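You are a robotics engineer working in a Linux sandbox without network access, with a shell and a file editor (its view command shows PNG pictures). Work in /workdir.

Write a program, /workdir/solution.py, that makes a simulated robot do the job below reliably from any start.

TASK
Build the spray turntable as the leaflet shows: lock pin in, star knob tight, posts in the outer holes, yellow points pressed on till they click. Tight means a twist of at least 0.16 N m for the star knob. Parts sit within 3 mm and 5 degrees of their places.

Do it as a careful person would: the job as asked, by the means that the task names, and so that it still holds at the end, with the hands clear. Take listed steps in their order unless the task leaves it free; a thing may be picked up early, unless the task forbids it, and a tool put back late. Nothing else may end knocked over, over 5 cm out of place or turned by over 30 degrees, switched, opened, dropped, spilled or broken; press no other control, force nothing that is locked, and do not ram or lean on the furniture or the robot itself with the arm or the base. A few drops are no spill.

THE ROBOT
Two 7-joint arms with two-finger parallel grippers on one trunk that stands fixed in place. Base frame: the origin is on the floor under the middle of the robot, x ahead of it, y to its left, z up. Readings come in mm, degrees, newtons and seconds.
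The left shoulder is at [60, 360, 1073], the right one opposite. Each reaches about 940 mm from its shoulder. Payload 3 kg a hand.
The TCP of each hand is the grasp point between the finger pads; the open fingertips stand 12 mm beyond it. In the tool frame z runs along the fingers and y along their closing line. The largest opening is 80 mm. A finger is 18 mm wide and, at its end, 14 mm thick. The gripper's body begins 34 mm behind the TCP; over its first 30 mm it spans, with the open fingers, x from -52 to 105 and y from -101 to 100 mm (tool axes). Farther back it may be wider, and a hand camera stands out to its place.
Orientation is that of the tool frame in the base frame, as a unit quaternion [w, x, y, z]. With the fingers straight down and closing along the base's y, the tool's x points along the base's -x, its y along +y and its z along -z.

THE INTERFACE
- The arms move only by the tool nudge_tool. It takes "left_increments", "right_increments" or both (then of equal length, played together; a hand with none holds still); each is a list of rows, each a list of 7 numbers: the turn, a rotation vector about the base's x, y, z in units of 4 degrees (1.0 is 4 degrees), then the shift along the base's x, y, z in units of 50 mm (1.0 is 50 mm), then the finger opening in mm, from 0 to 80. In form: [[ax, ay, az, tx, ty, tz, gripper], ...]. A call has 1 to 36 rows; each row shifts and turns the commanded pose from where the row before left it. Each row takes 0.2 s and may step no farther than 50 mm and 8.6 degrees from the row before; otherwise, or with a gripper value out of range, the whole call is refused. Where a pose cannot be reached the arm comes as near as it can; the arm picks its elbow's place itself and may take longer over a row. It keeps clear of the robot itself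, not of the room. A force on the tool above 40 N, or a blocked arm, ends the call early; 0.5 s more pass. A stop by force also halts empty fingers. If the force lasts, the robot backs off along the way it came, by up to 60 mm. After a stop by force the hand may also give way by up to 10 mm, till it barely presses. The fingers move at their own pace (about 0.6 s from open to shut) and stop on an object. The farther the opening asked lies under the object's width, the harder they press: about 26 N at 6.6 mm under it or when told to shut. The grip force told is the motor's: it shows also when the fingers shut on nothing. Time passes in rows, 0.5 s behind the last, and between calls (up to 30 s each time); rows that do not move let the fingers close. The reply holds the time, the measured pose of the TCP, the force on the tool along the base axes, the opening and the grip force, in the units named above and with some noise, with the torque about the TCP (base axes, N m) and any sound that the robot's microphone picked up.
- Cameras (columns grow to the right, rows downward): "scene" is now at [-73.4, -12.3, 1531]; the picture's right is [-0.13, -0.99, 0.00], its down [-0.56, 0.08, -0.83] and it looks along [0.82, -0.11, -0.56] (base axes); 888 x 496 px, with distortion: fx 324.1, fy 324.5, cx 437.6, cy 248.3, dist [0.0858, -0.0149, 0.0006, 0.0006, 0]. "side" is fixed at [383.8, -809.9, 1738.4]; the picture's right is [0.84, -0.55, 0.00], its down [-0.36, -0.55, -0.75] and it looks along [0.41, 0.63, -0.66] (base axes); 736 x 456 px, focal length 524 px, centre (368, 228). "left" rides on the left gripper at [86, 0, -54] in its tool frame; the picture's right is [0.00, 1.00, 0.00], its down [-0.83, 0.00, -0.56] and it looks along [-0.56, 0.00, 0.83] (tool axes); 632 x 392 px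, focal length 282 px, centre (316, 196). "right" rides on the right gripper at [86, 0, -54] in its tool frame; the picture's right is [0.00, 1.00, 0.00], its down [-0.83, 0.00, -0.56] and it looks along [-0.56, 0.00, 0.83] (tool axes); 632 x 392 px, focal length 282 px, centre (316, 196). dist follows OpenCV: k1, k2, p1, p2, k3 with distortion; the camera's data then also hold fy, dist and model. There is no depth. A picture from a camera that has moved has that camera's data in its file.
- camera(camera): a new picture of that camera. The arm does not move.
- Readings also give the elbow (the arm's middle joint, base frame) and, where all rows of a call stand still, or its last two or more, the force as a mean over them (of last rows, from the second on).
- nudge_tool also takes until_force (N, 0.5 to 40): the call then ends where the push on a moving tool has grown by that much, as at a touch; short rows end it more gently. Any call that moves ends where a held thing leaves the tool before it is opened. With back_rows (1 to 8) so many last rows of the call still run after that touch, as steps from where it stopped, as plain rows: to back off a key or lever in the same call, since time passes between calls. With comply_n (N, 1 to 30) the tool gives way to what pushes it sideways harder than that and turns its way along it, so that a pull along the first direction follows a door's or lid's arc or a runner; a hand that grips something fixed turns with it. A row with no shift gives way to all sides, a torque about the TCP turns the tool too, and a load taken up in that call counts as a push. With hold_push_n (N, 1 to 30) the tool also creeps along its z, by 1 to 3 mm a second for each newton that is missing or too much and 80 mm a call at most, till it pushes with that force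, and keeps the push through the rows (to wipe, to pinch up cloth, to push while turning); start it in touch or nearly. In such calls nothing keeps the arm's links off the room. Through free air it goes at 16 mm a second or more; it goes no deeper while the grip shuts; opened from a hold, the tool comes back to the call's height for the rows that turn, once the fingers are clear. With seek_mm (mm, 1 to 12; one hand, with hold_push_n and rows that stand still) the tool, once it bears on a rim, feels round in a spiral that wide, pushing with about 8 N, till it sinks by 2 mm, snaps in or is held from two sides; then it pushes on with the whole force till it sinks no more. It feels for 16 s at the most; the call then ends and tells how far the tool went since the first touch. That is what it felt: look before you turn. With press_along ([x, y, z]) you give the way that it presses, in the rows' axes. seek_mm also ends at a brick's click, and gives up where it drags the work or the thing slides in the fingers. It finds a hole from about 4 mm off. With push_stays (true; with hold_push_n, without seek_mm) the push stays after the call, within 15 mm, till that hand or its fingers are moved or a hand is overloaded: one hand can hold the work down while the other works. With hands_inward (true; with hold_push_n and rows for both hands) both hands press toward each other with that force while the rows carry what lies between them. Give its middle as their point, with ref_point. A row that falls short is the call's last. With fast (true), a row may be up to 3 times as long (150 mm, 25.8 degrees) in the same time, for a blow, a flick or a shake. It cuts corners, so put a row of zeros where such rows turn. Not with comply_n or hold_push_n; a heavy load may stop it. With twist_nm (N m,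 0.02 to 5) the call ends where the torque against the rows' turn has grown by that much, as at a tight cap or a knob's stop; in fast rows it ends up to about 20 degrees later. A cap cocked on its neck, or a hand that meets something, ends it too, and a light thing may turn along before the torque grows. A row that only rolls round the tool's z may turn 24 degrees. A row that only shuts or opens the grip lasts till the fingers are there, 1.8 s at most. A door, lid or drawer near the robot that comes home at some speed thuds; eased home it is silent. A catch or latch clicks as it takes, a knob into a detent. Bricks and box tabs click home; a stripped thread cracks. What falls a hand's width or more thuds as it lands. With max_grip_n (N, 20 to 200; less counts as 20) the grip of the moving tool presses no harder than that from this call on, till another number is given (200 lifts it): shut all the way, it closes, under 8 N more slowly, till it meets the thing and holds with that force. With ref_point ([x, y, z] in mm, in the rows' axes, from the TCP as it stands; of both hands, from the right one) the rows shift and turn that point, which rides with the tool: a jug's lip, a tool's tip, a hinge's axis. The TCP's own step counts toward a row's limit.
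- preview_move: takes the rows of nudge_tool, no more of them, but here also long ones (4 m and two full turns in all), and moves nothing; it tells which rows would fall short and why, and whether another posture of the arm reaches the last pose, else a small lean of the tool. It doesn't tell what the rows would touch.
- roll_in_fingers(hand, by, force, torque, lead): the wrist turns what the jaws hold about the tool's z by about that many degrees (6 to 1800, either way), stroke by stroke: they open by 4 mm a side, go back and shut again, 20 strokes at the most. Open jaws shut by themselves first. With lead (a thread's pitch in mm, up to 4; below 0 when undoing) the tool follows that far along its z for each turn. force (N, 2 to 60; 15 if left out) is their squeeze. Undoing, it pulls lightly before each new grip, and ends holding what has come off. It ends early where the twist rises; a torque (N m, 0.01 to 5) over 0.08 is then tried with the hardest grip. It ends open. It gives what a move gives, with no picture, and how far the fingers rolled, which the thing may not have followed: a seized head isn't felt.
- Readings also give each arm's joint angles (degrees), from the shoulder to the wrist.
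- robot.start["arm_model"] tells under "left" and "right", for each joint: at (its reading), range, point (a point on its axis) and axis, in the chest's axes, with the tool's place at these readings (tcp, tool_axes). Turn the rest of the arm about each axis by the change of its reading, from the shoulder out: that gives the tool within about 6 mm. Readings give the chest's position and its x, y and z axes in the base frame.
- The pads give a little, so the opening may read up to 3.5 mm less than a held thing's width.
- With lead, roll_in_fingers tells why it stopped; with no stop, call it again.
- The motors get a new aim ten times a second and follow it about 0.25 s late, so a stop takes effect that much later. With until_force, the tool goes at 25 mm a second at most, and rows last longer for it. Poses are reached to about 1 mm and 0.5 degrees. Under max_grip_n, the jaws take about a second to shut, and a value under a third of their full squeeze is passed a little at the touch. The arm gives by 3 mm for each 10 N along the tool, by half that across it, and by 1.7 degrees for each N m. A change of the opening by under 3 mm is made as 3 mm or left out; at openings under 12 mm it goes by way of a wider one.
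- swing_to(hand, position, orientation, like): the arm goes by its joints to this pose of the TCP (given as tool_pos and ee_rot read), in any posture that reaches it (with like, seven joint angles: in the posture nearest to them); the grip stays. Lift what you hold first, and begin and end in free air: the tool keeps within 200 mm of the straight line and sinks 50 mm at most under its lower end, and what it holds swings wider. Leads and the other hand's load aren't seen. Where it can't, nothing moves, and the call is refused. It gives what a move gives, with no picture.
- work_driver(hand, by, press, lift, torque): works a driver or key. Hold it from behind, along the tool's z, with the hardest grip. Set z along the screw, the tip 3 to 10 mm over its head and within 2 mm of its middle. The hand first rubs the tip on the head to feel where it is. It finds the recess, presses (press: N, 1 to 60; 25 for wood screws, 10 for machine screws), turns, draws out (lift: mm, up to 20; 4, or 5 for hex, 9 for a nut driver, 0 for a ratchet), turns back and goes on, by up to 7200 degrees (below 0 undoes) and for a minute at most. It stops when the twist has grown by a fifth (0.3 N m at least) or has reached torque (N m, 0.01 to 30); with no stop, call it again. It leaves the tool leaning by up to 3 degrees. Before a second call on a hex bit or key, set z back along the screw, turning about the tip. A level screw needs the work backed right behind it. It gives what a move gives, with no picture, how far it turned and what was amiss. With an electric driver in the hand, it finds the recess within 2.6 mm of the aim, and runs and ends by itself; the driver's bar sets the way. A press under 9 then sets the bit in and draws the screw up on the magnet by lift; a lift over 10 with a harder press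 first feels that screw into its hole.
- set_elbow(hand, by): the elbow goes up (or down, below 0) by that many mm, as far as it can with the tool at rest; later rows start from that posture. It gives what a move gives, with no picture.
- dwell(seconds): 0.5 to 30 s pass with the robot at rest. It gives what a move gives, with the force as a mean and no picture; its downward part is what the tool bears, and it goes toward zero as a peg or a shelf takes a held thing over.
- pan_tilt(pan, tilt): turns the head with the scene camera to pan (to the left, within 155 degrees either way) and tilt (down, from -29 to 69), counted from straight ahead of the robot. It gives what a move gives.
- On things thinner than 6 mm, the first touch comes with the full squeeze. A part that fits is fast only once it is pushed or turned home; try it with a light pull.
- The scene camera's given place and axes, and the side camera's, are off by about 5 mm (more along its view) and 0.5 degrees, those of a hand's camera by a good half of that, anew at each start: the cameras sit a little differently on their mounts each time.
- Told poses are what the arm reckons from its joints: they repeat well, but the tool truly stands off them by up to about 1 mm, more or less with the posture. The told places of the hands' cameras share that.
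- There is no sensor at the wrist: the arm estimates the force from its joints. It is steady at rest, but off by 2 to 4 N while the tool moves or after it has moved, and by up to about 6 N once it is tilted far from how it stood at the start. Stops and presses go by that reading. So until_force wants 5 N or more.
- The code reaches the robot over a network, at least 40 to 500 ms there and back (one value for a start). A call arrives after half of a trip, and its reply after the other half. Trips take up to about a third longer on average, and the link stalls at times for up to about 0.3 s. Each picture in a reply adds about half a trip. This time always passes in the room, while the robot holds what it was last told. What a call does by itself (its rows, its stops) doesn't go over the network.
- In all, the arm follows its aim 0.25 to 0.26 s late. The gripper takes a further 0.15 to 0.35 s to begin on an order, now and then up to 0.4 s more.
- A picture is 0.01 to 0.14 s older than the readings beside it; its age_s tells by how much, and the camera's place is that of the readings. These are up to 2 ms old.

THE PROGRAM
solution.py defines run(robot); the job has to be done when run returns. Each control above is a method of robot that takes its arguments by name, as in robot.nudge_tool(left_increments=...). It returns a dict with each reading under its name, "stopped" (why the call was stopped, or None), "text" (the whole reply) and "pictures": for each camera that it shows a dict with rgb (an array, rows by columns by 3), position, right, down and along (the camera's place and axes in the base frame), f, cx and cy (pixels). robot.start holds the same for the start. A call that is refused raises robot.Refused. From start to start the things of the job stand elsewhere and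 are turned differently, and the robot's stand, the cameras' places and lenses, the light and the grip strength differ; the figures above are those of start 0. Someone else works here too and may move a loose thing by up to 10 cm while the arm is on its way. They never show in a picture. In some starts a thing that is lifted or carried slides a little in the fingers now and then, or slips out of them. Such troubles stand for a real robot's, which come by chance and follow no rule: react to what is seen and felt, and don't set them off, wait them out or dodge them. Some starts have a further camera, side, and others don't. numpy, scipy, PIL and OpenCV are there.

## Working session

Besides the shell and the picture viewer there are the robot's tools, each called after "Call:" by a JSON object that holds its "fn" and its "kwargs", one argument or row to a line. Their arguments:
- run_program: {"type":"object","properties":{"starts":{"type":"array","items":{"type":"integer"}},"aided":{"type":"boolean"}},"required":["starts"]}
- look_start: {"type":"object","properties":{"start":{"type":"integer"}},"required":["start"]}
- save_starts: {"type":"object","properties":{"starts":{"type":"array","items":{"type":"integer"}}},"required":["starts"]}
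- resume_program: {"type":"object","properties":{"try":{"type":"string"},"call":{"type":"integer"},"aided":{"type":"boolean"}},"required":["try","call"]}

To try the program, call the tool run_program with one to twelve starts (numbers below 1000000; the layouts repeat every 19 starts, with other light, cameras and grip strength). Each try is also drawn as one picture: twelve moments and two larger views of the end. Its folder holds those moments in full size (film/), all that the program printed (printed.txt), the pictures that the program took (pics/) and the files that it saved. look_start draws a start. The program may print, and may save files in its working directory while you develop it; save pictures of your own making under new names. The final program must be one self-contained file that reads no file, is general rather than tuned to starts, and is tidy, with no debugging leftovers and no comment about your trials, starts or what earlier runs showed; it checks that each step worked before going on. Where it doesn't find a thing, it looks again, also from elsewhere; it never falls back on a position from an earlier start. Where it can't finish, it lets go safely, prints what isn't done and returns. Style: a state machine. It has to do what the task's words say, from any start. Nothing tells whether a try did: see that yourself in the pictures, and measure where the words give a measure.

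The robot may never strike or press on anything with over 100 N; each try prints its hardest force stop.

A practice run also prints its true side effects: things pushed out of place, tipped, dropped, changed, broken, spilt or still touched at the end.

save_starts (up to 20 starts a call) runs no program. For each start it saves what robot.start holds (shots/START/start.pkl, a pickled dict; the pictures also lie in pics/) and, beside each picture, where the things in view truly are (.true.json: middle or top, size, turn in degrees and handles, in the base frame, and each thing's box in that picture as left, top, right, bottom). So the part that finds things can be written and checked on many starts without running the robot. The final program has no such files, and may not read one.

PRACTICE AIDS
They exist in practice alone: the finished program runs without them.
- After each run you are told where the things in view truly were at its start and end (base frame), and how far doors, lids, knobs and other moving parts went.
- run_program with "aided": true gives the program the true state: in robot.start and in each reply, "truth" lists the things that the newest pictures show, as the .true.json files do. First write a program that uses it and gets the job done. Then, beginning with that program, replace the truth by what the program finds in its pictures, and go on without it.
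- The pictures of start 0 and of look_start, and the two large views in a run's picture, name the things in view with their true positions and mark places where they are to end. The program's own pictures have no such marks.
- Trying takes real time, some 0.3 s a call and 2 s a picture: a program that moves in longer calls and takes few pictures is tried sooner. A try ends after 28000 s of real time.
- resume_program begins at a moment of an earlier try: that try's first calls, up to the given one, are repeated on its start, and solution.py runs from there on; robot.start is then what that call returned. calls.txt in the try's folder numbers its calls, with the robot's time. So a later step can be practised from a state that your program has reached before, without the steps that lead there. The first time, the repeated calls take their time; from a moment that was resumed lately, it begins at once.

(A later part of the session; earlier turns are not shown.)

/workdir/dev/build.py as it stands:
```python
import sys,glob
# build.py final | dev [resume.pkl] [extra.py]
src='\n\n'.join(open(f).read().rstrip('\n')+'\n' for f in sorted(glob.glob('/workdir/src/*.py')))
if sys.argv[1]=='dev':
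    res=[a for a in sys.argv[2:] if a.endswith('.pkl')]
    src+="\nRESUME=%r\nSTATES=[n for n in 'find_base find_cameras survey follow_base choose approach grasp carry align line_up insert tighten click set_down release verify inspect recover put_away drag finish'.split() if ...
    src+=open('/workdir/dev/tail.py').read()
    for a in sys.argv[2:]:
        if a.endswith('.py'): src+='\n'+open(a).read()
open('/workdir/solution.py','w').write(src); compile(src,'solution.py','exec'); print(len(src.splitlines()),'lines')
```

```bash
cd /workdir && cat src/47_search.py
```

```text
# ----------------------------------------------------------------------------
# Searching the bench for loose parts, however they lie
# ----------------------------------------------------------------------------

@dataclass
class Find:
    score: float
    pose: np.ndarray
    on_stand: bool = False


@functools.lru_cache(maxsize=None)
def probes(kind, on_stand):
    """Points just under a part's skin, counted from its middle, at which its colour should show."""
    points = kind.shape.skin(-1.0, 2.0 if kind.size < 50 else 5.0)
    points = points[~kind.shape.contains(points, -1.6) & (points[:, 2] > (kind.tail or -np.inf))]
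    if on_stand:
        points = points[points[:, 2] + kind.raised > kind.stand.corners()[:, 2].max()]
    return np.float32(np.random.default_rng(0).permutation(points)[:140] - kind.middle)


def on_board(points):
    """1 on the board, and less off it, where other things stand about."""
    x, y = points[..., 0], np.abs(points[..., 1])
    return np.clip(1 - np.max([BOARD_X[0] + 20 - x, x - BOARD_X[1] + 20, y - BOARD_Y[1] + 10], axis=0) / 60, 0.65, 1)


class Sheet:
    """A picture with its colours counted from the board's, and the height of what is known to stand in it."""

    def __init__(self, view, bench):
        self.view, self.bench = view, bench
        self.to_camera = np.float32(inverse(view.pose) @ bench)
        self.tops = np.full(view.size[::-1], -99, np.float32)
        self.taken = np.zeros(view.size[::-1], bool)
        self.blind = cv2.dilate(np.uint8(view.silhouette(view.blind, view.pose)), np.ones((5, 5))) > 0
        self.blind |= view.silhouette(LEAFLET, bench)
        colours = colours_of(view)
        bare = view.silhouette(Shape().box((BOARD_X[0] + 10, 120), BOARD_Y, (-1, 0)), bench)
        bare &= ~self.blind & ~view.silhouette(Shape().round([(100, 0), (100, 50)]), bench)
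        self.colours = colours - np.median(colours[bare if bare.any() else ~self.blind], axis=0)
        self.likeness = None

    def cover(self, shape, pose):
        for solid in shape.solids:
            piece = Shape().solid(*solid)
            inside = self.view.silhouette(piece, pose)
            self.tops[inside] = np.maximum(self.tops[inside], carry(inverse(self.bench) @ pose, solid[2])[:, 2].max())

    def tint(self, colour, known):
        """Marks where the colour shows, apart from known things that show it too."""
        low, high = np.array(COLOURS[colour], np.float32).T
        margins = np.minimum(self.colours - low, high - self.colours) / np.float32([0.15, 0.04, 0.05])
        self.likeness = np.clip(0.5 + margins, 0, 1).prod(2)
        for shape, pose in known:
            inside = self.view.silhouette(shape, pose)
            if inside.any() and self.likeness[inside].mean() > 0.25:
                self.likeness[cv2.dilate(np.uint8(inside), np.ones((3, 3))) > 0] = 0

    def spill(self, shape, pose):
        """The colour's values just outside a shape's outline."""
        inside = np.uint8(self.view.silhouette(shape, pose))
        border = cv2.dilate(inside, np.ones((13, 13))) > cv2.dilate(inside, np.ones((5, 5)))
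        return self.likeness[border & ~self.blind]

    def read(self, points, image):
        """The image's values at points in the base's frame, and whether the points are in sight."""
        pixels = self.view.pixels(points @ self.to_camera[:3, :3].T + self.to_camera[:3, 3])
        column, row = np.moveaxis(np.clip(pixels + 0.5, 0, self.view.size - 1).astype(int), -1, 0)
        values = image[row, column]
        hidden = self.blind[row, column] | (self.tops[row, column] > points[..., 2] + 3) & (values < 0.5)
        return values, self.view.inside(pixels, 0) & ~hidden


class Search:
    """Finds parts by their colour in several pictures, and then by their edges."""
    SURE, LIKELY = 0.45, 0.3
    LEVELS = (8, 20, 34, 48, 64, 82, 100, 120)
    FREE = (3, 3, 3, 5, 5, 5)
    RED_SOCKET = Shape().round([(9, 16), (9, 40.3)], at=SOCKET)
    HALO = np.float32([86 * toward(angle) + 7 * UP - PLATTER.middle for angle in range(0, 360, 10)])
    SWAYS = grid() + [(0, 0, 0, *angle * toward(way)) for angle in range(22, 177, 22)
                      for way in np.arange(0, 360, 24 / math.sin(math.radians(angle)))]

    def __init__(self, views, bench, known):
        self.bench, self.known = bench, []
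        self.sheets = [Sheet(view, bench) for view in views]
        self.random = np.random.default_rng(0)
        x, y = np.arange(BOARD_X[0] - 50, BOARD_X[1] + 80, 4), np.arange(BOARD_Y[0] - 120, BOARD_Y[1] + 120, 4)
        cells = np.float32(np.stack(np.meshgrid(x, y, self.LEVELS), -1).reshape(-1, 3))
        self.cells = cells[Room(bench, known, fenced=False).over(carry(bench, cells)) > -4]
        for thing in known:
            self.know(*thing)

    def know(self, shape, pose):
        self.known.append((shape, pose))
        for sheet in self.sheets if shape is not LEAFLET else ():
            sheet.cover(shape, pose)

    def tint(self, kind):
        alikes = [other.shape for other in KINDS if other.colour in LOOK_ALIKE[kind.colour]]
        alikes += [other.stand for other in KINDS if kind.colour in ("beech", "walnut", "bronze")]
        known = [thing for thing in self.known if thing[0] in alikes] + [(self.RED_SOCKET, self.bench)] * (kind is PIN)
        for sheet in self.sheets:
            sheet.tint(kind.colour, known)

    def spots(self, kind):
        """Points of the base's frame that show the part's colour from all sides, the likeliest first."""
        total, count = 0, 0.4
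        for sheet in self.sheets:
            size = round(kind.width * (2 if kind is PLATTER else 0.7))
            near, far = (cv2.blur(sheet.likeness, (side, side)) for side in (size, 4 * size))
            values, seen = sheet.read(self.cells, np.maximum(near - 0.8 * far, 0))
            total, count = total + np.sqrt(values) * seen, count + seen
        strength = (total / count) ** 2 * (count > 1) * on_board(self.cells) ** 2 * (1 - self.cells[:, 2] / 400)
        while strength.max() > 0.07:
            spot = self.cells[strength.argmax()]
            yield spot
            strength[np.linalg.norm((self.cells - spot) * (1, 1, 0.3), axis=1) < max(kind.width, 0.6 * kind.size)] = 0

    def shows(self, point):
        """Whether two pictures show a point of the robot's frame, and its surroundings, in the open."""
        around = carry(inverse(self.bench), point) + [(0, 0, 5), (20, 0, 5), (-20, 0, 5), (0, 20, 5), (0, -20, 5)]
        return sum(sheet.read(around, sheet.tops * 0)[1].all() for sheet in self.sheets) > 1

    def best_sheets(self, points):
        seeing = [sheet for sheet in self.sheets if sheet.read(points, sheet.likeness)[1].mean() > 0.4]
        return sorted(seeing, key=lambda sheet: np.linalg.norm(carry(sheet.to_camera, points.mean(0))))[:3]

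    @staticmethod
    def fill(sheets, points):
        """How much of each set of points shows the colour."""
        total, count = 0.0, 0.15 * points.shape[-2]
        for sheet in sheets:
            values, seen = sheet.read(points, sheet.likeness)
            total, count = total + (values * seen).sum(-1), count + seen.sum(-1)
        return total / count

    def climb(self, sheets, kind, poses, spread, on_stand):
        """Lets poses in the base's frame wander to where the part's colour is; returns the best few.

        In the halo round the platter its colour must not show.
        """
        def place(points):
            return points @ np.float32(tried[..., :3, :3]).swapaxes(-1, -2) + np.float32(tried[..., None, :3, 3])

        poses = np.array(poses) @ shift(*kind.middle)
        for scale in np.geomspace(1, 0.1, 28 if kind.size > 50 and spread[2] else 14):
            steps = self.random.normal(size=(len(poses), 14, 6)) * spread * scale
            steps[:, 0] = 0
            tried = np.repeat(poses[:, None], 14, 1)
            turns_ = Rotation.from_rotvec(steps[..., 3:].reshape(-1, 3), degrees=True).as_matrix()
            tried[..., :3, :3] = turns_.reshape(-1, 14, 3, 3) @ tried[..., :3, :3]
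            tried[..., :3, 3] += steps[..., :3]
            placed = place(probes(kind, on_stand))
            sunk = np.maximum(-placed[..., 2].min(-1), 0)
            fills = self.fill(sheets, placed) * on_board(placed[..., ::10, :]).mean(-1) - sunk / 20
            fills -= self.fill(sheets, place(self.HALO)) / 2 if kind is PLATTER else 0
            poses, fills = tried[np.arange(len(poses)), fills.argmax(1)], fills.max(1)
            keep = np.argsort(-fills)[:len(poses) if scale > 0.5 else 10]
            poses, fills = poses[keep], fills[keep]
        best = []
        for pose, fill in zip(poses @ shift(*-kind.middle), fills):
            if all(not alike(kind, pose, other, 6, 25) for _, other in best):
                best.append((fill, pose))
        return best[:2]

    def judge(self, sheets, kind, pose, on_stand=False, free=False, doubts=True):
        """Fits a pose in the robot's frame to the edges, and scores it by edges and colour."""
        views = [sheet.view for sheet in sheets]
        around = self.known + ([(kind.stand, raised(pose, -kind.raised))] if on_stand else [])
        spread = self.FREE if free else LEVEL
        pose, share = refine(views, kind.shape, pose, spread, around, reaches=(8, 5, 3, 2))
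        if doubts and kind.tail and not on_stand:
            head = pose @ shift(*kind.middle + probes(kind, False).mean(0))
            frame, sways = (head, self.SWAYS) if free else (shift(*head[:3, 3]), grid(rz=range(-180, 180, 15)))
            pose, share = refine(views, kind.shape, pose, spread, around, frame, (8, 5, 3, 2), sways)
        if doubts and 0.15 < share < 0.6:
            pose, share = refine(views, kind.shape, pose, spread, around, None, (5, 3, 2), grid((-5, 0, 5), (-5, 0, 5)))
        if doubts and len(kind.doubts) > 1 and share > 0.15:
            pose, _ = refine(views, kind.shape, pose, (3, 0.01, 0.01, 0.01, 0.01, 4), around, pose, (5, 3), kind.doubts)
            pose, share = refine(views, kind.shape, pose, spread, around, reaches=(4, 3, 2))
        middle = pose @ shift(*kind.middle)
        skin, shown = carry(pose, kind.shape.skin(-1, 5)), carry(inverse(self.bench) @ middle, probes(kind, on_stand))
        fill = self.fill(sheets, shown)
        in_sight = np.any([sheet.read(shown, sheet.likeness)[1] for sheet in sheets], axis=0).mean()
        spill = np.concatenate([sheet.spill(kind.shape, pose) for sheet in sheets] + [[0]]).mean()
        others = merged(thing for thing in self.known if thing[0] is not kind.stand)
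        borne = not free or skin[:, 2].min() < self.bench[2, 3] + 5 or merged(self.known).contains(skin, 6).any()
        score = share * min(1.0, fill / 0.5) * min(1.0, 1.15 - spill, 0.25 + in_sight) * on_board(shown).mean()
        score *= (others.contains(skin, -2).mean() < 0.15) * (1 if borne else 0.6)
        return Find(score, pose, on_stand)

    def examine(self, kind, spot, free):
        """The best account of a coloured spot: a part on its stand or lying on the board, or else in any pose."""
        sheets, long = self.best_sheets(spot[None]), kind.size > 100
        swing = 600 / max(kind.size, 25)
        judged, best = [], Find(0.0, SAME)

        def centred(pose, point, slide=0.0):
            return shift(*(point - carry(pose, kind.middle + (slide * kind.size, 0, 0))) * (1, 1, free)) @ pose

        def starts(attitudes):
            for attitude, slide in itertools.product(attitudes, (-0.7, -0.35, 0, 0.35, 0.7) if long else (0,)):
                upright = abs(attitude[2, 2]) > 0.99
                for yaw in range(0, 180, 15) if long else (0,) if upright else range(0, 360, 45):
                    yield centred(turn(z=yaw) @ attitude, spot, slide)

        def better(pose, on_stand, as_handed_out):
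            if best.score > 0.62 and not free or any(alike(kind, pose, other, 2, 8) for other in judged):
                return best
            judged.append(pose)
            found = self.judge(sheets, kind, self.bench @ pose, on_stand, free)
            found.score *= 1 if as_handed_out else 0.85
            return max(best, found, key=lambda find: find.score)

        if free:
            leans = (10, 25, 40) if kind is PLATTER else kind.leans if long else range(0, 181, 45)
            attitudes = [turn(x=lean) for lean in leans]
            families = [([attitude], (6, 6, 9, swing, swing, swing), False) for attitude in attitudes]
        else:
            families = [([shift(z=kind.raised)], (8, 8, 0, 0, 0, 0), True)] if kind.stand else []
            families += [([rest], (8, 8, 0, 0, 0, swing), False) for rest in kind.rests]
        guesses = [(*guess, on_stand, i == 0 and not free) for i, (attitudes, spread, on_stand) in enumerate(families)
                   if sheets for guess in self.climb(sheets, kind, list(starts(attitudes)), np.array(spread), on_stand)]
        for fill, *guess in guesses:
            if fill > max(0.2, 0.75 * max(other[0] for other in guesses)):
                best = better(*guess)
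        if not free and not best.on_stand and best.score > 0.2:
            lying = inverse(self.bench) @ best.pose
            for rest, yaw in itertools.product(kind.rests, (yaw_of(lying), yaw_of(lying) + 180)):
                pose = centred(turn(z=yaw) @ rest, carry(lying, kind.middle))
                best = better(pose, False, rest is kind.rests[0] and not kind.stand)
        return best

    def accept(self, kind, find):
        """Counts a find as known; one that is close to resting on the board does rest there."""
        resting = shift(*find.pose[:2, 3], self.bench[2, 3]) @ turn(z=yaw_of(find.pose)) @ kind.rests[0]
        if alike(kind, find.pose, resting, 3.5, 3):
            find.pose = resting
        self.know(kind.shape, find.pose)
        if find.on_stand:
            self.know(kind.stand, raised(find.pose, -kind.raised))

    def near(self, kind, pose, free=False, doubts=False):
        self.tint(kind)
        sheets = self.best_sheets(carry(inverse(self.bench) @ pose, probes(kind, False) + kind.middle))
        return self.judge(sheets, kind, pose, free=free, doubts=doubts) if sheets else Find(0.0, pose)

    def confirm(self, kind, pose):
        """The part near a pose where it was before, or None."""
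        found = self.near(kind, pose)
        return found if found.score > self.LIKELY + 0.05 else None

    def at_seat(self, kind, seat):
        """The part in a seat or askew on it, as a list of one find or none; it counts as known from then on."""
        seated, askew = (self.near(kind, seat, free, kind is KNOB) for free in (False, True))
        found = seated if seated.score > 0.85 * askew.score else askew
        if found.score < self.LIKELY:
            return []
        self.accept(kind, found)
        return [found]

    def find(self, kind, count):
        """Up to count finds; they count as known from then on."""
        finds, unsure = [], []
        for free in (False, True):
            tried, most = [], 3 - len(finds)
            while len(finds) < count and len(tried) < most + len(finds):
                self.tint(kind)
                spots = (spot for spot in self.spots(kind) if all(gap(shift(*spot), old) > 15 for old in tried))
                spot = next(spots, None)
                if spot is None:
                    break
                tried.append(shift(*spot))
                found = self.examine(kind, spot, free)
                (finds if found.score > self.SURE else unsure).append(found)
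                if found.score > self.SURE:
                    self.accept(kind, found)
        for found in sorted(unsure, key=lambda find: -find.score):
            apart = all(not alike(kind, found.pose, other.pose, kind.width, 180) for other in finds)
            if len(finds) < count and found.score > self.LIKELY and apart:
                finds.append(found)
                self.accept(kind, found)
        return finds
```

```bash
cd /workdir && python3 dev/build.py dev
```

```text
2374 lines
```

Call:
{"fn": "run_program", "kwargs": {
  "starts": [98,99,100,101,102,103,104,105,106,107,108,116]
}}

```text
start 98: the program ran to its end; ended at 1193 s after 680 calls; force stops 0; side effects: none; picture: runs/029_start98/film.png
truly, at the start (base frame, mm): nylon roller middle [525.0, 400.0, 990.0], turned -89.0 degrees; nylon roller middle [525.0, 342.0, 990.0], turned -89.0 degrees; nylon roller middle [525.0, 284.0, 990.0], turned -89.0 degrees; nylon roller middle [525.0, 226.0, 990.0], turned -89.0 degrees; bronze bushing middle [595.0, 400.0, 996.0], turned -90.0 degrees; platter middle [730.0, 330.0, 994.0], turned -90.0 degrees; long arm middle [655.0, -380.0, 985.0], turned 0.0 degrees; short arm middle [620.0, -320.0, 985.0], turned 0.0 degrees; thick washer middle [595.0, 342.0, 985.0], turned -90.0 degrees; lock pin middle [595.0, 215.0, 1000.0], turned -90.0 degrees; riser post middle [520.0, -260.0, 999.0], turned -90.0 degrees; riser post middle [576.0, -260.0, 999.0], turned -90.0 degrees; riser post middle [632.0, -260.0, 999.0], turned -90.0 degrees; riser post middle [688.0, -260.0, 999.0], turned -90.0 degrees; star knob middle [595.0, 277.0, 989.0], turned -90.0 degrees; cone point middle [520.0, -197.0, 993.0], turned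 -90.0 degrees
truly, at the end (base frame, mm): nylon roller middle [605.0, 77.0, 1008.0], turned 180.0 degrees; nylon roller middle [667.0, 15.0, 1008.0], turned -90.0 degrees; nylon roller middle [605.0, -47.0, 1008.0], turned 180.0 degrees; nylon roller middle [543.0, 15.0, 1008.0], turned -90.0 degrees; bronze bushing middle [605.0, 15.0, 1012.0], turned -115.0 degrees; platter middle [605.0, 15.0, 1040.0], turned -91.0 degrees; long arm middle [605.0, 15.0, 1049.0], turned 89.0 degrees; short arm middle [605.0, 15.0, 1048.0], turned -1.0 degrees; thick washer middle [605.0, 15.0, 1059.0], turned -122.0 degrees; lock pin middle [553.0, -36.0, 1023.0], turned -78.0 degrees; riser post middle [606.0, 147.0, 1066.0], turned -58.0 degrees; riser post middle [511.0, 17.0, 1065.0], turned -60.0 degrees; riser post middle [603.0, -117.0, 1066.0], turned -106.0 degrees; riser post middle [699.0, 12.0, 1065.0], turned -80.0 degrees; star knob middle [605.0, 15.0, 1075.0], turned -107.0 degrees; cone point middle [699.0, 12.0, 1097.0], turned -87.0 degrees
the knob holds against 0.35 N m
the turntable is built

start 99: the program ran to its end; ended at 1189 s after 675 calls; force stops 0; side effects: none; picture: runs/029_start99/film.png
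truly, at the start (base frame, mm): nylon roller middle [525.0, 350.0, 990.0], turned -89.0 degrees; nylon roller middle [525.0, 292.0, 990.0], turned -89.0 degrees; nylon roller middle [525.0, 234.0, 990.0], turned -89.0 degrees; nylon roller middle [525.0, 176.0, 990.0], turned -89.0 degrees; bronze bushing middle [595.0, 350.0, 996.0], turned -90.0 degrees; platter middle [730.0, 280.0, 994.0], turned -90.0 degrees; long arm middle [655.0, -430.0, 985.0], turned 0.0 degrees; short arm middle [620.0, -370.0, 985.0], turned 0.0 degrees; thick washer middle [595.0, 292.0, 985.0], turned -90.0 degrees; lock pin middle [595.0, 165.0, 1000.0], turned -90.0 degrees; riser post middle [520.0, -310.0, 999.0], turned -90.0 degrees; riser post middle [576.0, -310.0, 999.0], turned -90.0 degrees; riser post middle [632.0, -310.0, 999.0], turned -90.0 degrees; riser post middle [688.0, -310.0, 999.0], turned -90.0 degrees; star knob middle [595.0, 227.0, 989.0], turned -90.0 degrees; cone point middle [520.0, -247.0, 993.0], turned -90.0 degrees
truly, at the end (base frame, mm): nylon roller middle [666.0, -35.0, 1008.0], turned 90.0 degrees; nylon roller middle [605.0, -97.0, 1008.0], turned -180.0 degrees; nylon roller middle [543.0, -35.0, 1008.0], turned 89.0 degrees; nylon roller middle [605.0, 27.0, 1008.0], turned 0.0 degrees; bronze bushing middle [605.0, -36.0, 1012.0], turned -119.0 degrees; platter middle [604.0, -36.0, 1040.0], turned -89.0 degrees; long arm middle [604.0, -35.0, 1049.0], turned 91.0 degrees; short arm middle [604.0, -36.0, 1048.0], turned 0.0 degrees; thick washer middle [605.0, -35.0, 1059.0], turned -119.0 degrees; lock pin middle [554.0, -87.0, 1023.0], turned -89.0 degrees; riser post middle [605.0, -167.0, 1066.0], turned -164.0 degrees; riser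 post middle [510.0, -35.0, 1066.0], turned -61.0 degrees; riser post middle [603.0, 97.0, 1066.0], turned -89.0 degrees; riser post middle [698.0, -36.0, 1065.0], turned -76.0 degrees; star knob middle [605.0, -35.0, 1075.0], turned -75.0 degrees; cone point middle [603.0, 97.0, 1097.0], turned -52.0 degrees
the knob holds against 0.52 N m
the turntable is built

start 100: the program ran to its end; ended at 1641 s after 908 calls; force stops 0; side effects: none; picture: runs/029_start100/film.png
truly, at the start (base frame, mm): nylon roller middle [675.0, 300.0, 990.0], turned -89.0 degrees; nylon roller middle [675.0, 242.0, 990.0], turned -89.0 degrees; nylon roller middle [675.0, 184.0, 990.0], turned -89.0 degrees; nylon roller middle [675.0, 126.0, 990.0], turned -89.0 degrees; bronze bushing middle [745.0, 300.0, 996.0], turned -90.0 degrees; platter middle [880.0, 230.0, 994.0], turned -90.0 degrees; long arm middle [805.0, -480.0, 985.0], turned 0.0 degrees; short arm middle [770.0, -420.0, 985.0], turned 0.0 degrees; thick washer middle [745.0, 242.0, 985.0], turned -90.0 degrees; lock pin middle [745.0, 115.0, 1000.0], turned -90.0 degrees; riser post middle [670.0, -360.0, 999.0], turned -90.0 degrees; riser post middle [726.0, -360.0, 999.0], turned -90.0 degrees; riser post middle [782.0, -360.0, 999.0], turned -90.0 degrees; riser post middle [838.0, -360.0, 999.0], turned -90.0 degrees; star knob middle [745.0, 177.0, 989.0], turned -90.0 degrees; cone point middle [670.0, -297.0, 993.0], turned -90.0 degrees
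truly, at the end (base frame, mm): nylon roller middle [755.0, -23.0, 1008.0], turned 0.0 degrees; nylon roller middle [692.0, -85.0, 1008.0], turned 89.0 degrees; nylon roller middle [755.0, -147.0, 1008.0], turned 0.0 degrees; nylon roller middle [817.0, -85.0, 1008.0], turned 90.0 degrees; bronze bushing middle [755.0, -85.0, 1012.0], turned -122.0 degrees; platter middle [754.0, -85.0, 1040.0], turned -91.0 degrees; long arm middle [754.0, -85.0, 1048.0], turned 89.0 degrees; short arm middle [754.0, -85.0, 1048.0], turned 179.0 degrees; thick washer middle [755.0, -85.0, 1059.0], turned -98.0 degrees; lock pin middle [703.0, -136.0, 1023.0], turned -79.0 degrees; riser post middle [752.0, -218.0, 1065.0], turned -76.0 degrees; riser post middle [848.0, -88.0, 1065.0], turned -14.0 degrees; riser post middle [660.0, -83.0, 1065.0], turned -62.0 degrees; riser post middle [756.0, 47.0, 1065.0], turned -61.0 degrees; star knob middle [755.0, -85.0, 1075.0], turned -121.0 degrees; cone point middle [752.0, -218.0, 1097.0], turned -77.0 degrees
the knob holds against 0.42 N m
the point stopped 8.4 mm short of its seat
the point stopped 8.4 mm short of its seat
the turntable is built

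start 101: the program ran to its end; ended at 1530 s after 866 calls; force stops 0; side effects: none; picture: runs/029_start101/film.png
truly, at the start (base frame, mm): nylon roller middle [625.0, 300.0, 990.0], turned -89.0 degrees; nylon roller middle [625.0, 242.0, 990.0], turned -89.0 degrees; nylon roller middle [625.0, 184.0, 990.0], turned -89.0 degrees; nylon roller middle [625.0, 126.0, 990.0], turned -89.0 degrees; bronze bushing middle [695.0, 300.0, 996.0], turned -90.0 degrees; platter middle [830.0, 230.0, 994.0], turned -90.0 degrees; long arm middle [755.0, -480.0, 985.0], turned 0.0 degrees; short arm middle [720.0, -420.0, 985.0], turned 0.0 degrees; thick washer middle [695.0, 242.0, 985.0], turned -90.0 degrees; lock pin middle [695.0, 115.0, 1000.0], turned -90.0 degrees; riser post middle [620.0, -360.0, 999.0], turned -90.0 degrees; riser post middle [676.0, -360.0, 999.0], turned -90.0 degrees; riser post middle [732.0, -360.0, 999.0], turned -90.0 degrees; riser post middle [788.0, -360.0, 999.0], turned -90.0 degrees; star knob middle [695.0, 177.0, 989.0], turned -90.0 degrees; cone point middle [620.0, -297.0, 993.0], turned -90.0 degrees
truly, at the end (base frame, mm): nylon roller middle [643.0, -85.0, 1008.0], turned 90.0 degrees; nylon roller middle [705.0, -148.0, 1008.0], turned 180.0 degrees; nylon roller middle [767.0, -85.0, 1008.0], turned -90.0 degrees; bronze bushing middle [705.0, -86.0, 1012.0], turned -131.0 degrees; platter middle [706.0, -86.0, 1040.0], turned -92.0 degrees; long arm middle [706.0, -86.0, 1048.0], turned 88.0 degrees; short arm middle [705.0, -86.0, 1048.0], turned 177.0 degrees; thick washer middle [705.0, -86.0, 1059.0], turned -109.0 degrees; lock pin middle [653.0, -136.0, 1023.0], turned -124.0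 degrees; riser post middle [710.0, 46.0, 1065.0], turned -63.0 degrees; riser post middle [612.0, -80.0, 1065.0], turned -62.0 degrees; riser post middle [700.0, -217.0, 1065.0], turned -80.0 degrees; riser post middle [799.0, -91.0, 1065.0], turned -92.0 degrees; star knob middle [705.0, -85.0, 1075.0], turned -116.0 degrees; cone point middle [799.0, -91.0, 1097.0], turned -69.0 degrees; cone point middle [710.0, 46.0, 1097.0], turned -73.0 degrees
the knob holds against 0.39 N m
the turntable is built

start 102: the program ran to its end; ended at 2357 s after 1392 calls; force stops 0; side effects: tt post3 on the floor; picture: runs/029_start102/film.png
truly, at the start (base frame, mm): nylon roller middle [575.0, 300.0, 990.0], turned -89.0 degrees; nylon roller middle [575.0, 242.0, 990.0], turned -89.0 degrees; nylon roller middle [575.0, 184.0, 990.0], turned -89.0 degrees; nylon roller middle [575.0, 126.0, 990.0], turned -89.0 degrees; bronze bushing middle [645.0, 300.0, 996.0], turned -90.0 degrees; platter middle [780.0, 230.0, 994.0], turned -90.0 degrees; long arm middle [705.0, -480.0, 985.0], turned 0.0 degrees; short arm middle [670.0, -420.0, 985.0], turned 0.0 degrees; thick washer middle [645.0, 242.0, 985.0], turned -90.0 degrees; lock pin middle [645.0, 115.0, 1000.0], turned -90.0 degrees; riser post middle [570.0, -360.0, 999.0], turned -90.0 degrees; riser post middle [626.0, -360.0, 999.0], turned -90.0 degrees; riser post middle [682.0, -360.0, 999.0], turned -90.0 degrees; riser post middle [738.0, -360.0, 999.0], turned -90.0 degrees; star knob middle [645.0, 177.0, 989.0], turned -90.0 degrees; cone point middle [570.0, -297.0, 993.0], turned -90.0 degrees
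truly, at the end (base frame, mm): nylon roller middle [592.0, -85.0, 1008.0], turned -90.0 degrees; nylon roller middle [654.0, -147.0, 1008.0], turned 0.0 degrees; nylon roller middle [716.0, -85.0, 1008.0], turned -90.0 degrees; bronze bushing middle [654.0, -85.0, 1012.0], turned -118.0 degrees; platter middle [655.0, -84.0, 1040.0], turned -91.0 degrees; long arm middle [654.0, -84.0, 1049.0], turned 89.0 degrees; short arm middle [655.0, -84.0, 1049.0], turned -1.0 degrees; thick washer middle [655.0, -85.0, 1059.0], turned -94.0 degrees; lock pin middle [603.0, -136.0, 1023.0], turned -90.0 degrees; riser post middle [749.0, -86.0, 1066.0], turned -173.0 degrees; riser post middle [656.0, 47.0, 1066.0], turned -62.0 degrees; riser post middle [652.0, -217.0, 1066.0], turned -77.0 degrees; riser post middle [-463.0, -622.0, 10.0], turned -98.0 degrees; star knob middle [655.0, -85.0, 1075.0], turned -59.0 degrees; cone point middle [749.0, -86.0, 1097.0], turned -76.0 degrees; cone point middle [652.0, -217.0, 1097.0], turned -98.0 degrees
approach: the platter is not where it was
approach: the platter is not where it was
the knob holds against 0.42 N m
click: no post is felt under the point
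no grasp suits the post as it lies
approach: the post is not where it was
giving up: post 4 in its outer hole did not work in 14 tries
not done: post 4 in its outer hole; point 4 clicked on

start 103: the program ran to its end; ended at 1759 s after 891 calls; force stops 0; side effects: none; picture: runs/029_start103/film.png
truly, at the start (base frame, mm): nylon roller middle [675.0, 300.0, 990.0], turned -89.0 degrees; nylon roller middle [675.0, 242.0, 990.0], turned -89.0 degrees; nylon roller middle [675.0, 184.0, 990.0], turned -89.0 degrees; nylon roller middle [675.0, 126.0, 990.0], turned -89.0 degrees; bronze bushing middle [745.0, 300.0, 996.0], turned -90.0 degrees; platter middle [880.0, 230.0, 994.0], turned -90.0 degrees; long arm middle [805.0, -480.0, 985.0], turned 0.0 degrees; short arm middle [770.0, -420.0, 985.0], turned 0.0 degrees; thick washer middle [745.0, 242.0, 985.0], turned -90.0 degrees; lock pin middle [745.0, 115.0, 1000.0], turned -90.0 degrees; riser post middle [670.0, -360.0, 999.0], turned -90.0 degrees; riser post middle [726.0, -360.0, 999.0], turned -90.0 degrees; riser post middle [782.0, -360.0, 999.0], turned -90.0 degrees; riser post middle [838.0, -360.0, 999.0], turned -90.0 degrees; star knob middle [745.0, 177.0, 989.0], turned -90.0 degrees; cone point middle [670.0, -297.0, 993.0], turned -90.0 degrees
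truly, at the end (base frame, mm): nylon roller middle [755.0, -23.0, 1008.0], turned 0.0 degrees; nylon roller middle [692.0, -85.0, 1008.0], turned -90.0 degrees; nylon roller middle [754.0, -147.0, 1008.0], turned 0.0 degrees; nylon roller middle [817.0, -85.0, 1008.0], turned 90.0 degrees; bronze bushing middle [755.0, -85.0, 1012.0], turned -124.0 degrees; platter middle [755.0, -85.0, 1040.0], turned -91.0 degrees; long arm middle [755.0, -85.0, 1048.0], turned 88.0 degrees; short arm middle [754.0, -85.0, 1048.0], turned 178.0 degrees; thick washer middle [754.0, -85.0, 1059.0], turned -101.0 degrees; lock pin middle [702.0, -136.0, 1023.0], turned -79.0 degrees; riser post middle [758.0, 47.0, 1065.0], turned -15.0 degrees; riser post middle [751.0, -217.0, 1065.0], turned -77.0 degrees; riser post middle [848.0, -89.0, 1065.0], turned -107.0 degrees; riser post middle [660.0, -82.0, 1065.0], turned -92.0 degrees; star knob middle [755.0, -85.0, 1075.0], turned -127.0 degrees; cone point middle [848.0, -89.0, 1097.0], turned -86.0 degrees
approach: the platter is not where it was
the knob holds against 0.50 N m
the turntable is built

start 104: the program ran to its end; ended at 1275 s after 690 calls; force stops 0; side effects: none; picture: runs/029_start104/film.png
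truly, at the start (base frame, mm): nylon roller middle [525.0, 300.0, 990.0], turned -89.0 degrees; nylon roller middle [525.0, 242.0, 990.0], turned -89.0 degrees; nylon roller middle [525.0, 184.0, 990.0], turned -89.0 degrees; nylon roller middle [525.0, 126.0, 990.0], turned -89.0 degrees; bronze bushing middle [595.0, 300.0, 996.0], turned -90.0 degrees; platter middle [730.0, 230.0, 994.0], turned -90.0 degrees; long arm middle [655.0, -480.0, 985.0], turned 0.0 degrees; short arm middle [620.0, -420.0, 985.0], turned 0.0 degrees; thick washer middle [595.0, 242.0, 985.0], turned -90.0 degrees; lock pin middle [595.0, 115.0, 1000.0], turned -90.0 degrees; riser post middle [520.0, -360.0, 999.0], turned -90.0 degrees; riser post middle [576.0, -360.0, 999.0], turned -90.0 degrees; riser post middle [632.0, -360.0, 999.0], turned -90.0 degrees; riser post middle [688.0, -360.0, 999.0], turned -90.0 degrees; star knob middle [595.0, 177.0, 989.0], turned -90.0 degrees; cone point middle [520.0, -297.0, 993.0], turned -90.0 degrees
truly, at the end (base frame, mm): nylon roller middle [605.0, -148.0, 1008.0], turned 180.0 degrees; nylon roller middle [543.0, -85.0, 1008.0], turned 91.0 degrees; nylon roller middle [605.0, -23.0, 1008.0], turned 1.0 degrees; nylon roller middle [667.0, -85.0, 1008.0], turned 90.0 degrees; bronze bushing middle [605.0, -85.0, 1012.0], turned -122.0 degrees; platter middle [605.0, -85.0, 1040.0], turned -89.0 degrees; long arm middle [605.0, -85.0, 1049.0], turned 91.0 degrees; short arm middle [605.0, -85.0, 1048.0], turned 1.0 degrees; thick washer middle [605.0, -84.0, 1059.0], turned -112.0 degrees; lock pin middle [553.0, -137.0, 1023.0], turned -104.0 degrees; riser post middle [698.0, -84.0, 1065.0], turned -75.0 degrees; riser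 post middle [511.0, -85.0, 1066.0], turned -60.0 degrees; riser post middle [607.0, -216.0, 1066.0], turned -164.0 degrees; riser post middle [602.0, 48.0, 1066.0], turned -148.0 degrees; star knob middle [605.0, -85.0, 1075.0], turned -79.0 degrees; cone point middle [698.0, -84.0, 1097.0], turned -72.0 degrees
the knob holds against 0.63 N m
the turntable is built

start 105: the program ran to its end; ended at 1320 s after 727 calls; force stops 0; side effects: none; picture: runs/029_start105/film.png
truly, at the start (base frame, mm): nylon roller middle [525.0, 250.0, 990.0], turned -89.0 degrees; nylon roller middle [525.0, 192.0, 990.0], turned -89.0 degrees; nylon roller middle [525.0, 134.0, 990.0], turned -89.0 degrees; nylon roller middle [525.0, 76.0, 990.0], turned -89.0 degrees; bronze bushing middle [595.0, 250.0, 996.0], turned -90.0 degrees; platter middle [730.0, 180.0, 994.0], turned -90.0 degrees; long arm middle [655.0, -530.0, 985.0], turned 0.0 degrees; short arm middle [620.0, -470.0, 985.0], turned 0.0 degrees; thick washer middle [595.0, 192.0, 985.0], turned -90.0 degrees; lock pin middle [595.0, 65.0, 1000.0], turned -90.0 degrees; riser post middle [520.0, -410.0, 999.0], turned -90.0 degrees; riser post middle [576.0, -410.0, 999.0], turned -90.0 degrees; riser post middle [632.0, -410.0, 999.0], turned -90.0 degrees; riser post middle [688.0, -410.0, 999.0], turned -90.0 degrees; star knob middle [595.0, 127.0, 989.0], turned -90.0 degrees; cone point middle [520.0, -347.0, 993.0], turned -90.0 degrees
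truly, at the end (base frame, mm): nylon roller middle [543.0, -134.0, 1008.0], turned 88.0 degrees; nylon roller middle [605.0, -197.0, 1008.0], turned 1.0 degrees; nylon roller middle [606.0, -73.0, 1008.0], turned 0.0 degrees; nylon roller middle [667.0, -135.0, 1008.0], turned -90.0 degrees; bronze bushing middle [605.0, -135.0, 1012.0], turned -145.0 degrees; platter middle [605.0, -134.0, 1040.0], turned -91.0 degrees; long arm middle [605.0, -134.0, 1048.0], turned 89.0 degrees; short arm middle [605.0, -134.0, 1048.0], turned -1.0 degrees; thick washer middle [605.0, -135.0, 1059.0], turned -124.0 degrees; lock pin middle [553.0, -186.0, 1023.0], turned -124.0 degrees; riser post middle [700.0, -136.0, 1065.0], turned -32.0 degrees; riser post middle [607.0, -2.0, 1065.0], turned -15.0 degrees; riser post middle [603.0, -267.0, 1065.0], turned -166.0 degrees; riser post middle [512.0, -133.0, 1065.0], turned -61.0 degrees; star knob middle [605.0, -135.0, 1075.0], turned -121.0 degrees; cone point middle [700.0, -136.0, 1097.0], turned -84.0 degrees
approach: the bushing is not where it was
the knob holds against 0.42 N m
the turntable is built

start 106: the program ran to its end; ended at 1588 s after 930 calls; force stops 0; side effects: none; picture: runs/029_start106/film.png
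truly, at the start (base frame, mm): nylon roller middle [675.0, 350.0, 990.0], turned -89.0 degrees; nylon roller middle [675.0, 292.0, 990.0], turned -89.0 degrees; nylon roller middle [675.0, 234.0, 990.0], turned -89.0 degrees; nylon roller middle [675.0, 176.0, 990.0], turned -89.0 degrees; bronze bushing middle [745.0, 350.0, 996.0], turned -90.0 degrees; platter middle [880.0, 280.0, 994.0], turned -90.0 degrees; long arm middle [805.0, -430.0, 985.0], turned 0.0 degrees; short arm middle [770.0, -370.0, 985.0], turned 0.0 degrees; thick washer middle [745.0, 292.0, 985.0], turned -90.0 degrees; lock pin middle [745.0, 165.0, 1000.0], turned -90.0 degrees; riser post middle [670.0, -310.0, 999.0], turned -90.0 degrees; riser post middle [726.0, -310.0, 999.0], turned -90.0 degrees; riser post middle [782.0, -310.0, 999.0], turned -90.0 degrees; riser post middle [838.0, -310.0, 999.0], turned -90.0 degrees; star knob middle [745.0, 227.0, 989.0], turned -90.0 degrees; cone point middle [670.0, -247.0, 993.0], turned -90.0 degrees
truly, at the end (base frame, mm): nylon roller middle [817.0, -35.0, 1008.0], turned 89.0 degrees; nylon roller middle [755.0, 27.0, 1008.0], turned 180.0 degrees; nylon roller middle [692.0, -35.0, 1008.0], turned -91.0 degrees; nylon roller middle [755.0, -98.0, 1008.0], turned 0.0 degrees; bronze bushing middle [755.0, -35.0, 1012.0], turned -126.0 degrees; platter middle [755.0, -35.0, 1040.0], turned -92.0 degrees; long arm middle [755.0, -35.0, 1049.0], turned 88.0 degrees; short arm middle [755.0, -35.0, 1048.0], turned -2.0 degrees; thick washer middle [756.0, -36.0, 1059.0], turned -122.0 degrees; lock pin middle [703.0, -86.0, 1023.0], turned -102.0 degrees; riser post middle [761.0, 97.0, 1066.0], turned -104.0 degrees; riser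 post middle [849.0, -40.0, 1065.0], turned -62.0 degrees; riser post middle [749.0, -167.0, 1066.0], turned -77.0 degrees; riser post middle [661.0, -31.0, 1066.0], turned -101.0 degrees; star knob middle [755.0, -35.0, 1075.0], turned -76.0 degrees; cone point middle [849.0, -40.0, 1097.0], turned -75.0 degrees
grasp: the fingers stopped at 0.0 mm, not at 52
the short arm stopped 14.0 mm short of its seat
the knob holds against 0.52 N m
the turntable is built

start 107: the program ran to its end; ended at 1292 s after 701 calls; force stops 0; side effects: none; picture: runs/029_start107/film.png
truly, at the start (base frame, mm): nylon roller middle [625.0, 350.0, 990.0], turned -89.0 degrees; nylon roller middle [625.0, 292.0, 990.0], turned -89.0 degrees; nylon roller middle [625.0, 234.0, 990.0], turned -89.0 degrees; nylon roller middle [625.0, 176.0, 990.0], turned -89.0 degrees; bronze bushing middle [695.0, 350.0, 996.0], turned -90.0 degrees; platter middle [830.0, 280.0, 994.0], turned -90.0 degrees; long arm middle [755.0, -430.0, 985.0], turned 0.0 degrees; short arm middle [720.0, -370.0, 985.0], turned 0.0 degrees; thick washer middle [695.0, 292.0, 985.0], turned -90.0 degrees; lock pin middle [695.0, 165.0, 1000.0], turned -90.0 degrees; riser post middle [620.0, -310.0, 999.0], turned -90.0 degrees; riser post middle [676.0, -310.0, 999.0], turned -90.0 degrees; riser post middle [732.0, -310.0, 999.0], turned -90.0 degrees; riser post middle [788.0, -310.0, 999.0], turned -90.0 degrees; star knob middle [695.0, 227.0, 989.0], turned -90.0 degrees; cone point middle [620.0, -247.0, 993.0], turned -90.0 degrees
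truly, at the end (base frame, mm): nylon roller middle [705.0, 27.0, 1008.0], turned 0.0 degrees; nylon roller middle [705.0, -98.0, 1008.0], turned 179.0 degrees; nylon roller middle [643.0, -35.0, 1008.0], turned 90.0 degrees; nylon roller middle [767.0, -35.0, 1008.0], turned 90.0 degrees; bronze bushing middle [705.0, -35.0, 1012.0], turned -117.0 degrees; platter middle [705.0, -35.0, 1040.0], turned -90.0 degrees; long arm middle [705.0, -35.0, 1049.0], turned 90.0 degrees; short arm middle [705.0, -35.0, 1049.0], turned 179.0 degrees; thick washer middle [704.0, -35.0, 1059.0], turned -122.0 degrees; lock pin middle [653.0, -87.0, 1023.0], turned -89.0 degrees; riser post middle [704.0, -166.0, 1066.0], turned -30.0 degrees; riser post middle [611.0, -34.0, 1065.0], turned -60.0 degrees; riser post middle [799.0, -37.0, 1066.0], turned -15.0 degrees; riser post middle [705.0, 97.0, 1066.0], turned -61.0 degrees; star knob middle [705.0, -35.0, 1075.0], turned -72.0 degrees; cone point middle [705.0, 97.0, 1097.0], turned -76.0 degrees
approach: the long arm is not where it was
the knob holds against 0.51 N m
the turntable is built

start 108: the program ran to its end; ended at 3125 s after 1762 calls; force stops 0; side effects: none; picture: runs/029_start108/film.png
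truly, at the start (base frame, mm): nylon roller middle [675.0, 350.0, 990.0], turned -89.0 degrees; nylon roller middle [675.0, 292.0, 990.0], turned -89.0 degrees; nylon roller middle [675.0, 234.0, 990.0], turned -89.0 degrees; nylon roller middle [675.0, 176.0, 990.0], turned -89.0 degrees; bronze bushing middle [745.0, 350.0, 996.0], turned -90.0 degrees; platter middle [880.0, 280.0, 994.0], turned -90.0 degrees; long arm middle [805.0, -430.0, 985.0], turned 0.0 degrees; short arm middle [770.0, -370.0, 985.0], turned 0.0 degrees; thick washer middle [745.0, 292.0, 985.0], turned -90.0 degrees; lock pin middle [745.0, 165.0, 1000.0], turned -90.0 degrees; riser post middle [670.0, -310.0, 999.0], turned -90.0 degrees; riser post middle [726.0, -310.0, 999.0], turned -90.0 degrees; riser post middle [782.0, -310.0, 999.0], turned -90.0 degrees; riser post middle [838.0, -310.0, 999.0], turned -90.0 degrees; star knob middle [745.0, 227.0, 989.0], turned -90.0 degrees; cone point middle [670.0, -247.0, 993.0], turned -90.0 degrees
truly, at the end (base frame, mm): nylon roller middle [817.0, -35.0, 1008.0], turned 90.0 degrees; nylon roller middle [755.0, 27.0, 1008.0], turned -180.0 degrees; nylon roller middle [693.0, -35.0, 1008.0], turned -90.0 degrees; nylon roller middle [755.0, -97.0, 1008.0], turned 0.0 degrees; bronze bushing middle [755.0, -35.0, 1012.0], turned -125.0 degrees; platter middle [755.0, -35.0, 1040.0], turned -91.0 degrees; long arm middle [755.0, -35.0, 1049.0], turned 89.0 degrees; short arm middle [755.0, -35.0, 1048.0], turned 179.0 degrees; thick washer middle [755.0, -35.0, 1059.0], turned -122.0 degrees; lock pin middle [703.0, -87.0, 1023.0], turned -102.0 degrees; riser post middle [661.0, -34.0, 1066.0], turned -46.0 degrees; riser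 post middle [849.0, -36.0, 1065.0], turned -10.0 degrees; riser post middle [798.0, -585.0, 930.0], turned 63.0 degrees; riser post middle [757.0, 96.0, 1066.0], turned 96.0 degrees; star knob middle [755.0, -35.0, 1075.0], turned -74.0 degrees; cone point middle [757.0, 96.0, 1097.0], turned 94.0 degrees
approach: the platter is not where it was
the knob holds against 0.51 N m
the point stopped 8.7 mm short of its seat
verify: the point is not seen to be home
survey: the right arm did not reach its pose
the point did not click
verify: the point is not seen to be home
the point did not click
click: no post is felt under the point
no grasp suits the post as it lies
no grasp suits the post as it lies
no grasp suits the post as it lies
no grasp suits the post as it lies
approach: the post is not where it was
survey: the right arm did not reach its pose
giving up: post 3 in its outer hole did not work in 14 tries
not done: post 3 in its outer hole; point 3 clicked on; point 4 clicke

start 116: the program ran to its end; ended at 1172 s after 643 calls; force stops 0; side effects: none; picture: runs/029_start116/film.png
truly, at the start (base frame, mm): nylon roller middle [513.0, -230.0, 990.0], turned -134.0 degrees; nylon roller middle [472.0, -271.0, 990.0], turned -134.0 degrees; nylon roller middle [431.0, -312.0, 990.0], turned -134.0 degrees; nylon roller middle [390.0, -353.0, 990.0], turned -134.0 degrees; bronze bushing middle [562.0, -279.0, 996.0], turned -135.0 degrees; platter middle [608.0, -424.0, 994.0], turned -135.0 degrees; long arm middle [53.0, -873.0, 985.0], turned -45.0 degrees; short arm middle [71.0, -806.0, 985.0], turned -45.0 degrees; thick washer middle [521.0, -320.0, 985.0], turned -135.0 degrees; lock pin middle [431.0, -410.0, 1000.0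], turned -135.0 degrees; riser post middle [42.0, -693.0, 999.0], turned -135.0 degrees; riser post middle [82.0, -733.0, 999.0], turned -135.0 degrees; riser post middle [122.0, -772.0, 999.0], turned -135.0 degrees; riser post middle [161.0, -812.0, 999.0], turned -135.0 degrees; star knob middle [475.0, -366.0, 989.0], turned -135.0 degrees; cone point middle [87.0, -648.0, 993.0], turned -135.0 degrees
truly, at the end (base frame, mm): nylon roller middle [253.0, -603.0, 1008.0], turned 135.0 degrees; nylon roller middle [341.0, -515.0, 1008.0], turned 135.0 degrees; nylon roller middle [340.0, -603.0, 1008.0], turned -134.0 degrees; nylon roller middle [253.0, -515.0, 1008.0], turned 45.0 degrees; bronze bushing middle [297.0, -559.0, 1012.0], turned 170.0 degrees; platter middle [297.0, -559.0, 1040.0], turned -135.0 degrees; long arm middle [297.0, -559.0, 1049.0], turned 45.0 degrees; short arm middle [297.0, -559.0, 1048.0], turned -45.0 degrees; thick washer middle [297.0, -559.0, 1059.0], turned 172.0 degrees; lock pin middle [223.0, -559.0, 1023.0], turned -167.0 degrees; riser post middle [204.0, -653.0, 1066.0], turned -59.0 degrees; riser post middle [231.0, -493.0, 1065.0], turned -76.0 degrees; riser post middle [362.0, -626.0, 1066.0], turned -91.0 degrees; riser post middle [389.0, -465.0, 1066.0], turned -15.0 degrees; star knob middle [297.0, -559.0, 1075.0], turned -129.0 degrees; cone point middle [231.0, -493.0, 1097.0], turned -68.0 degrees
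the knob holds against 0.73 N m
the turntable is built
```

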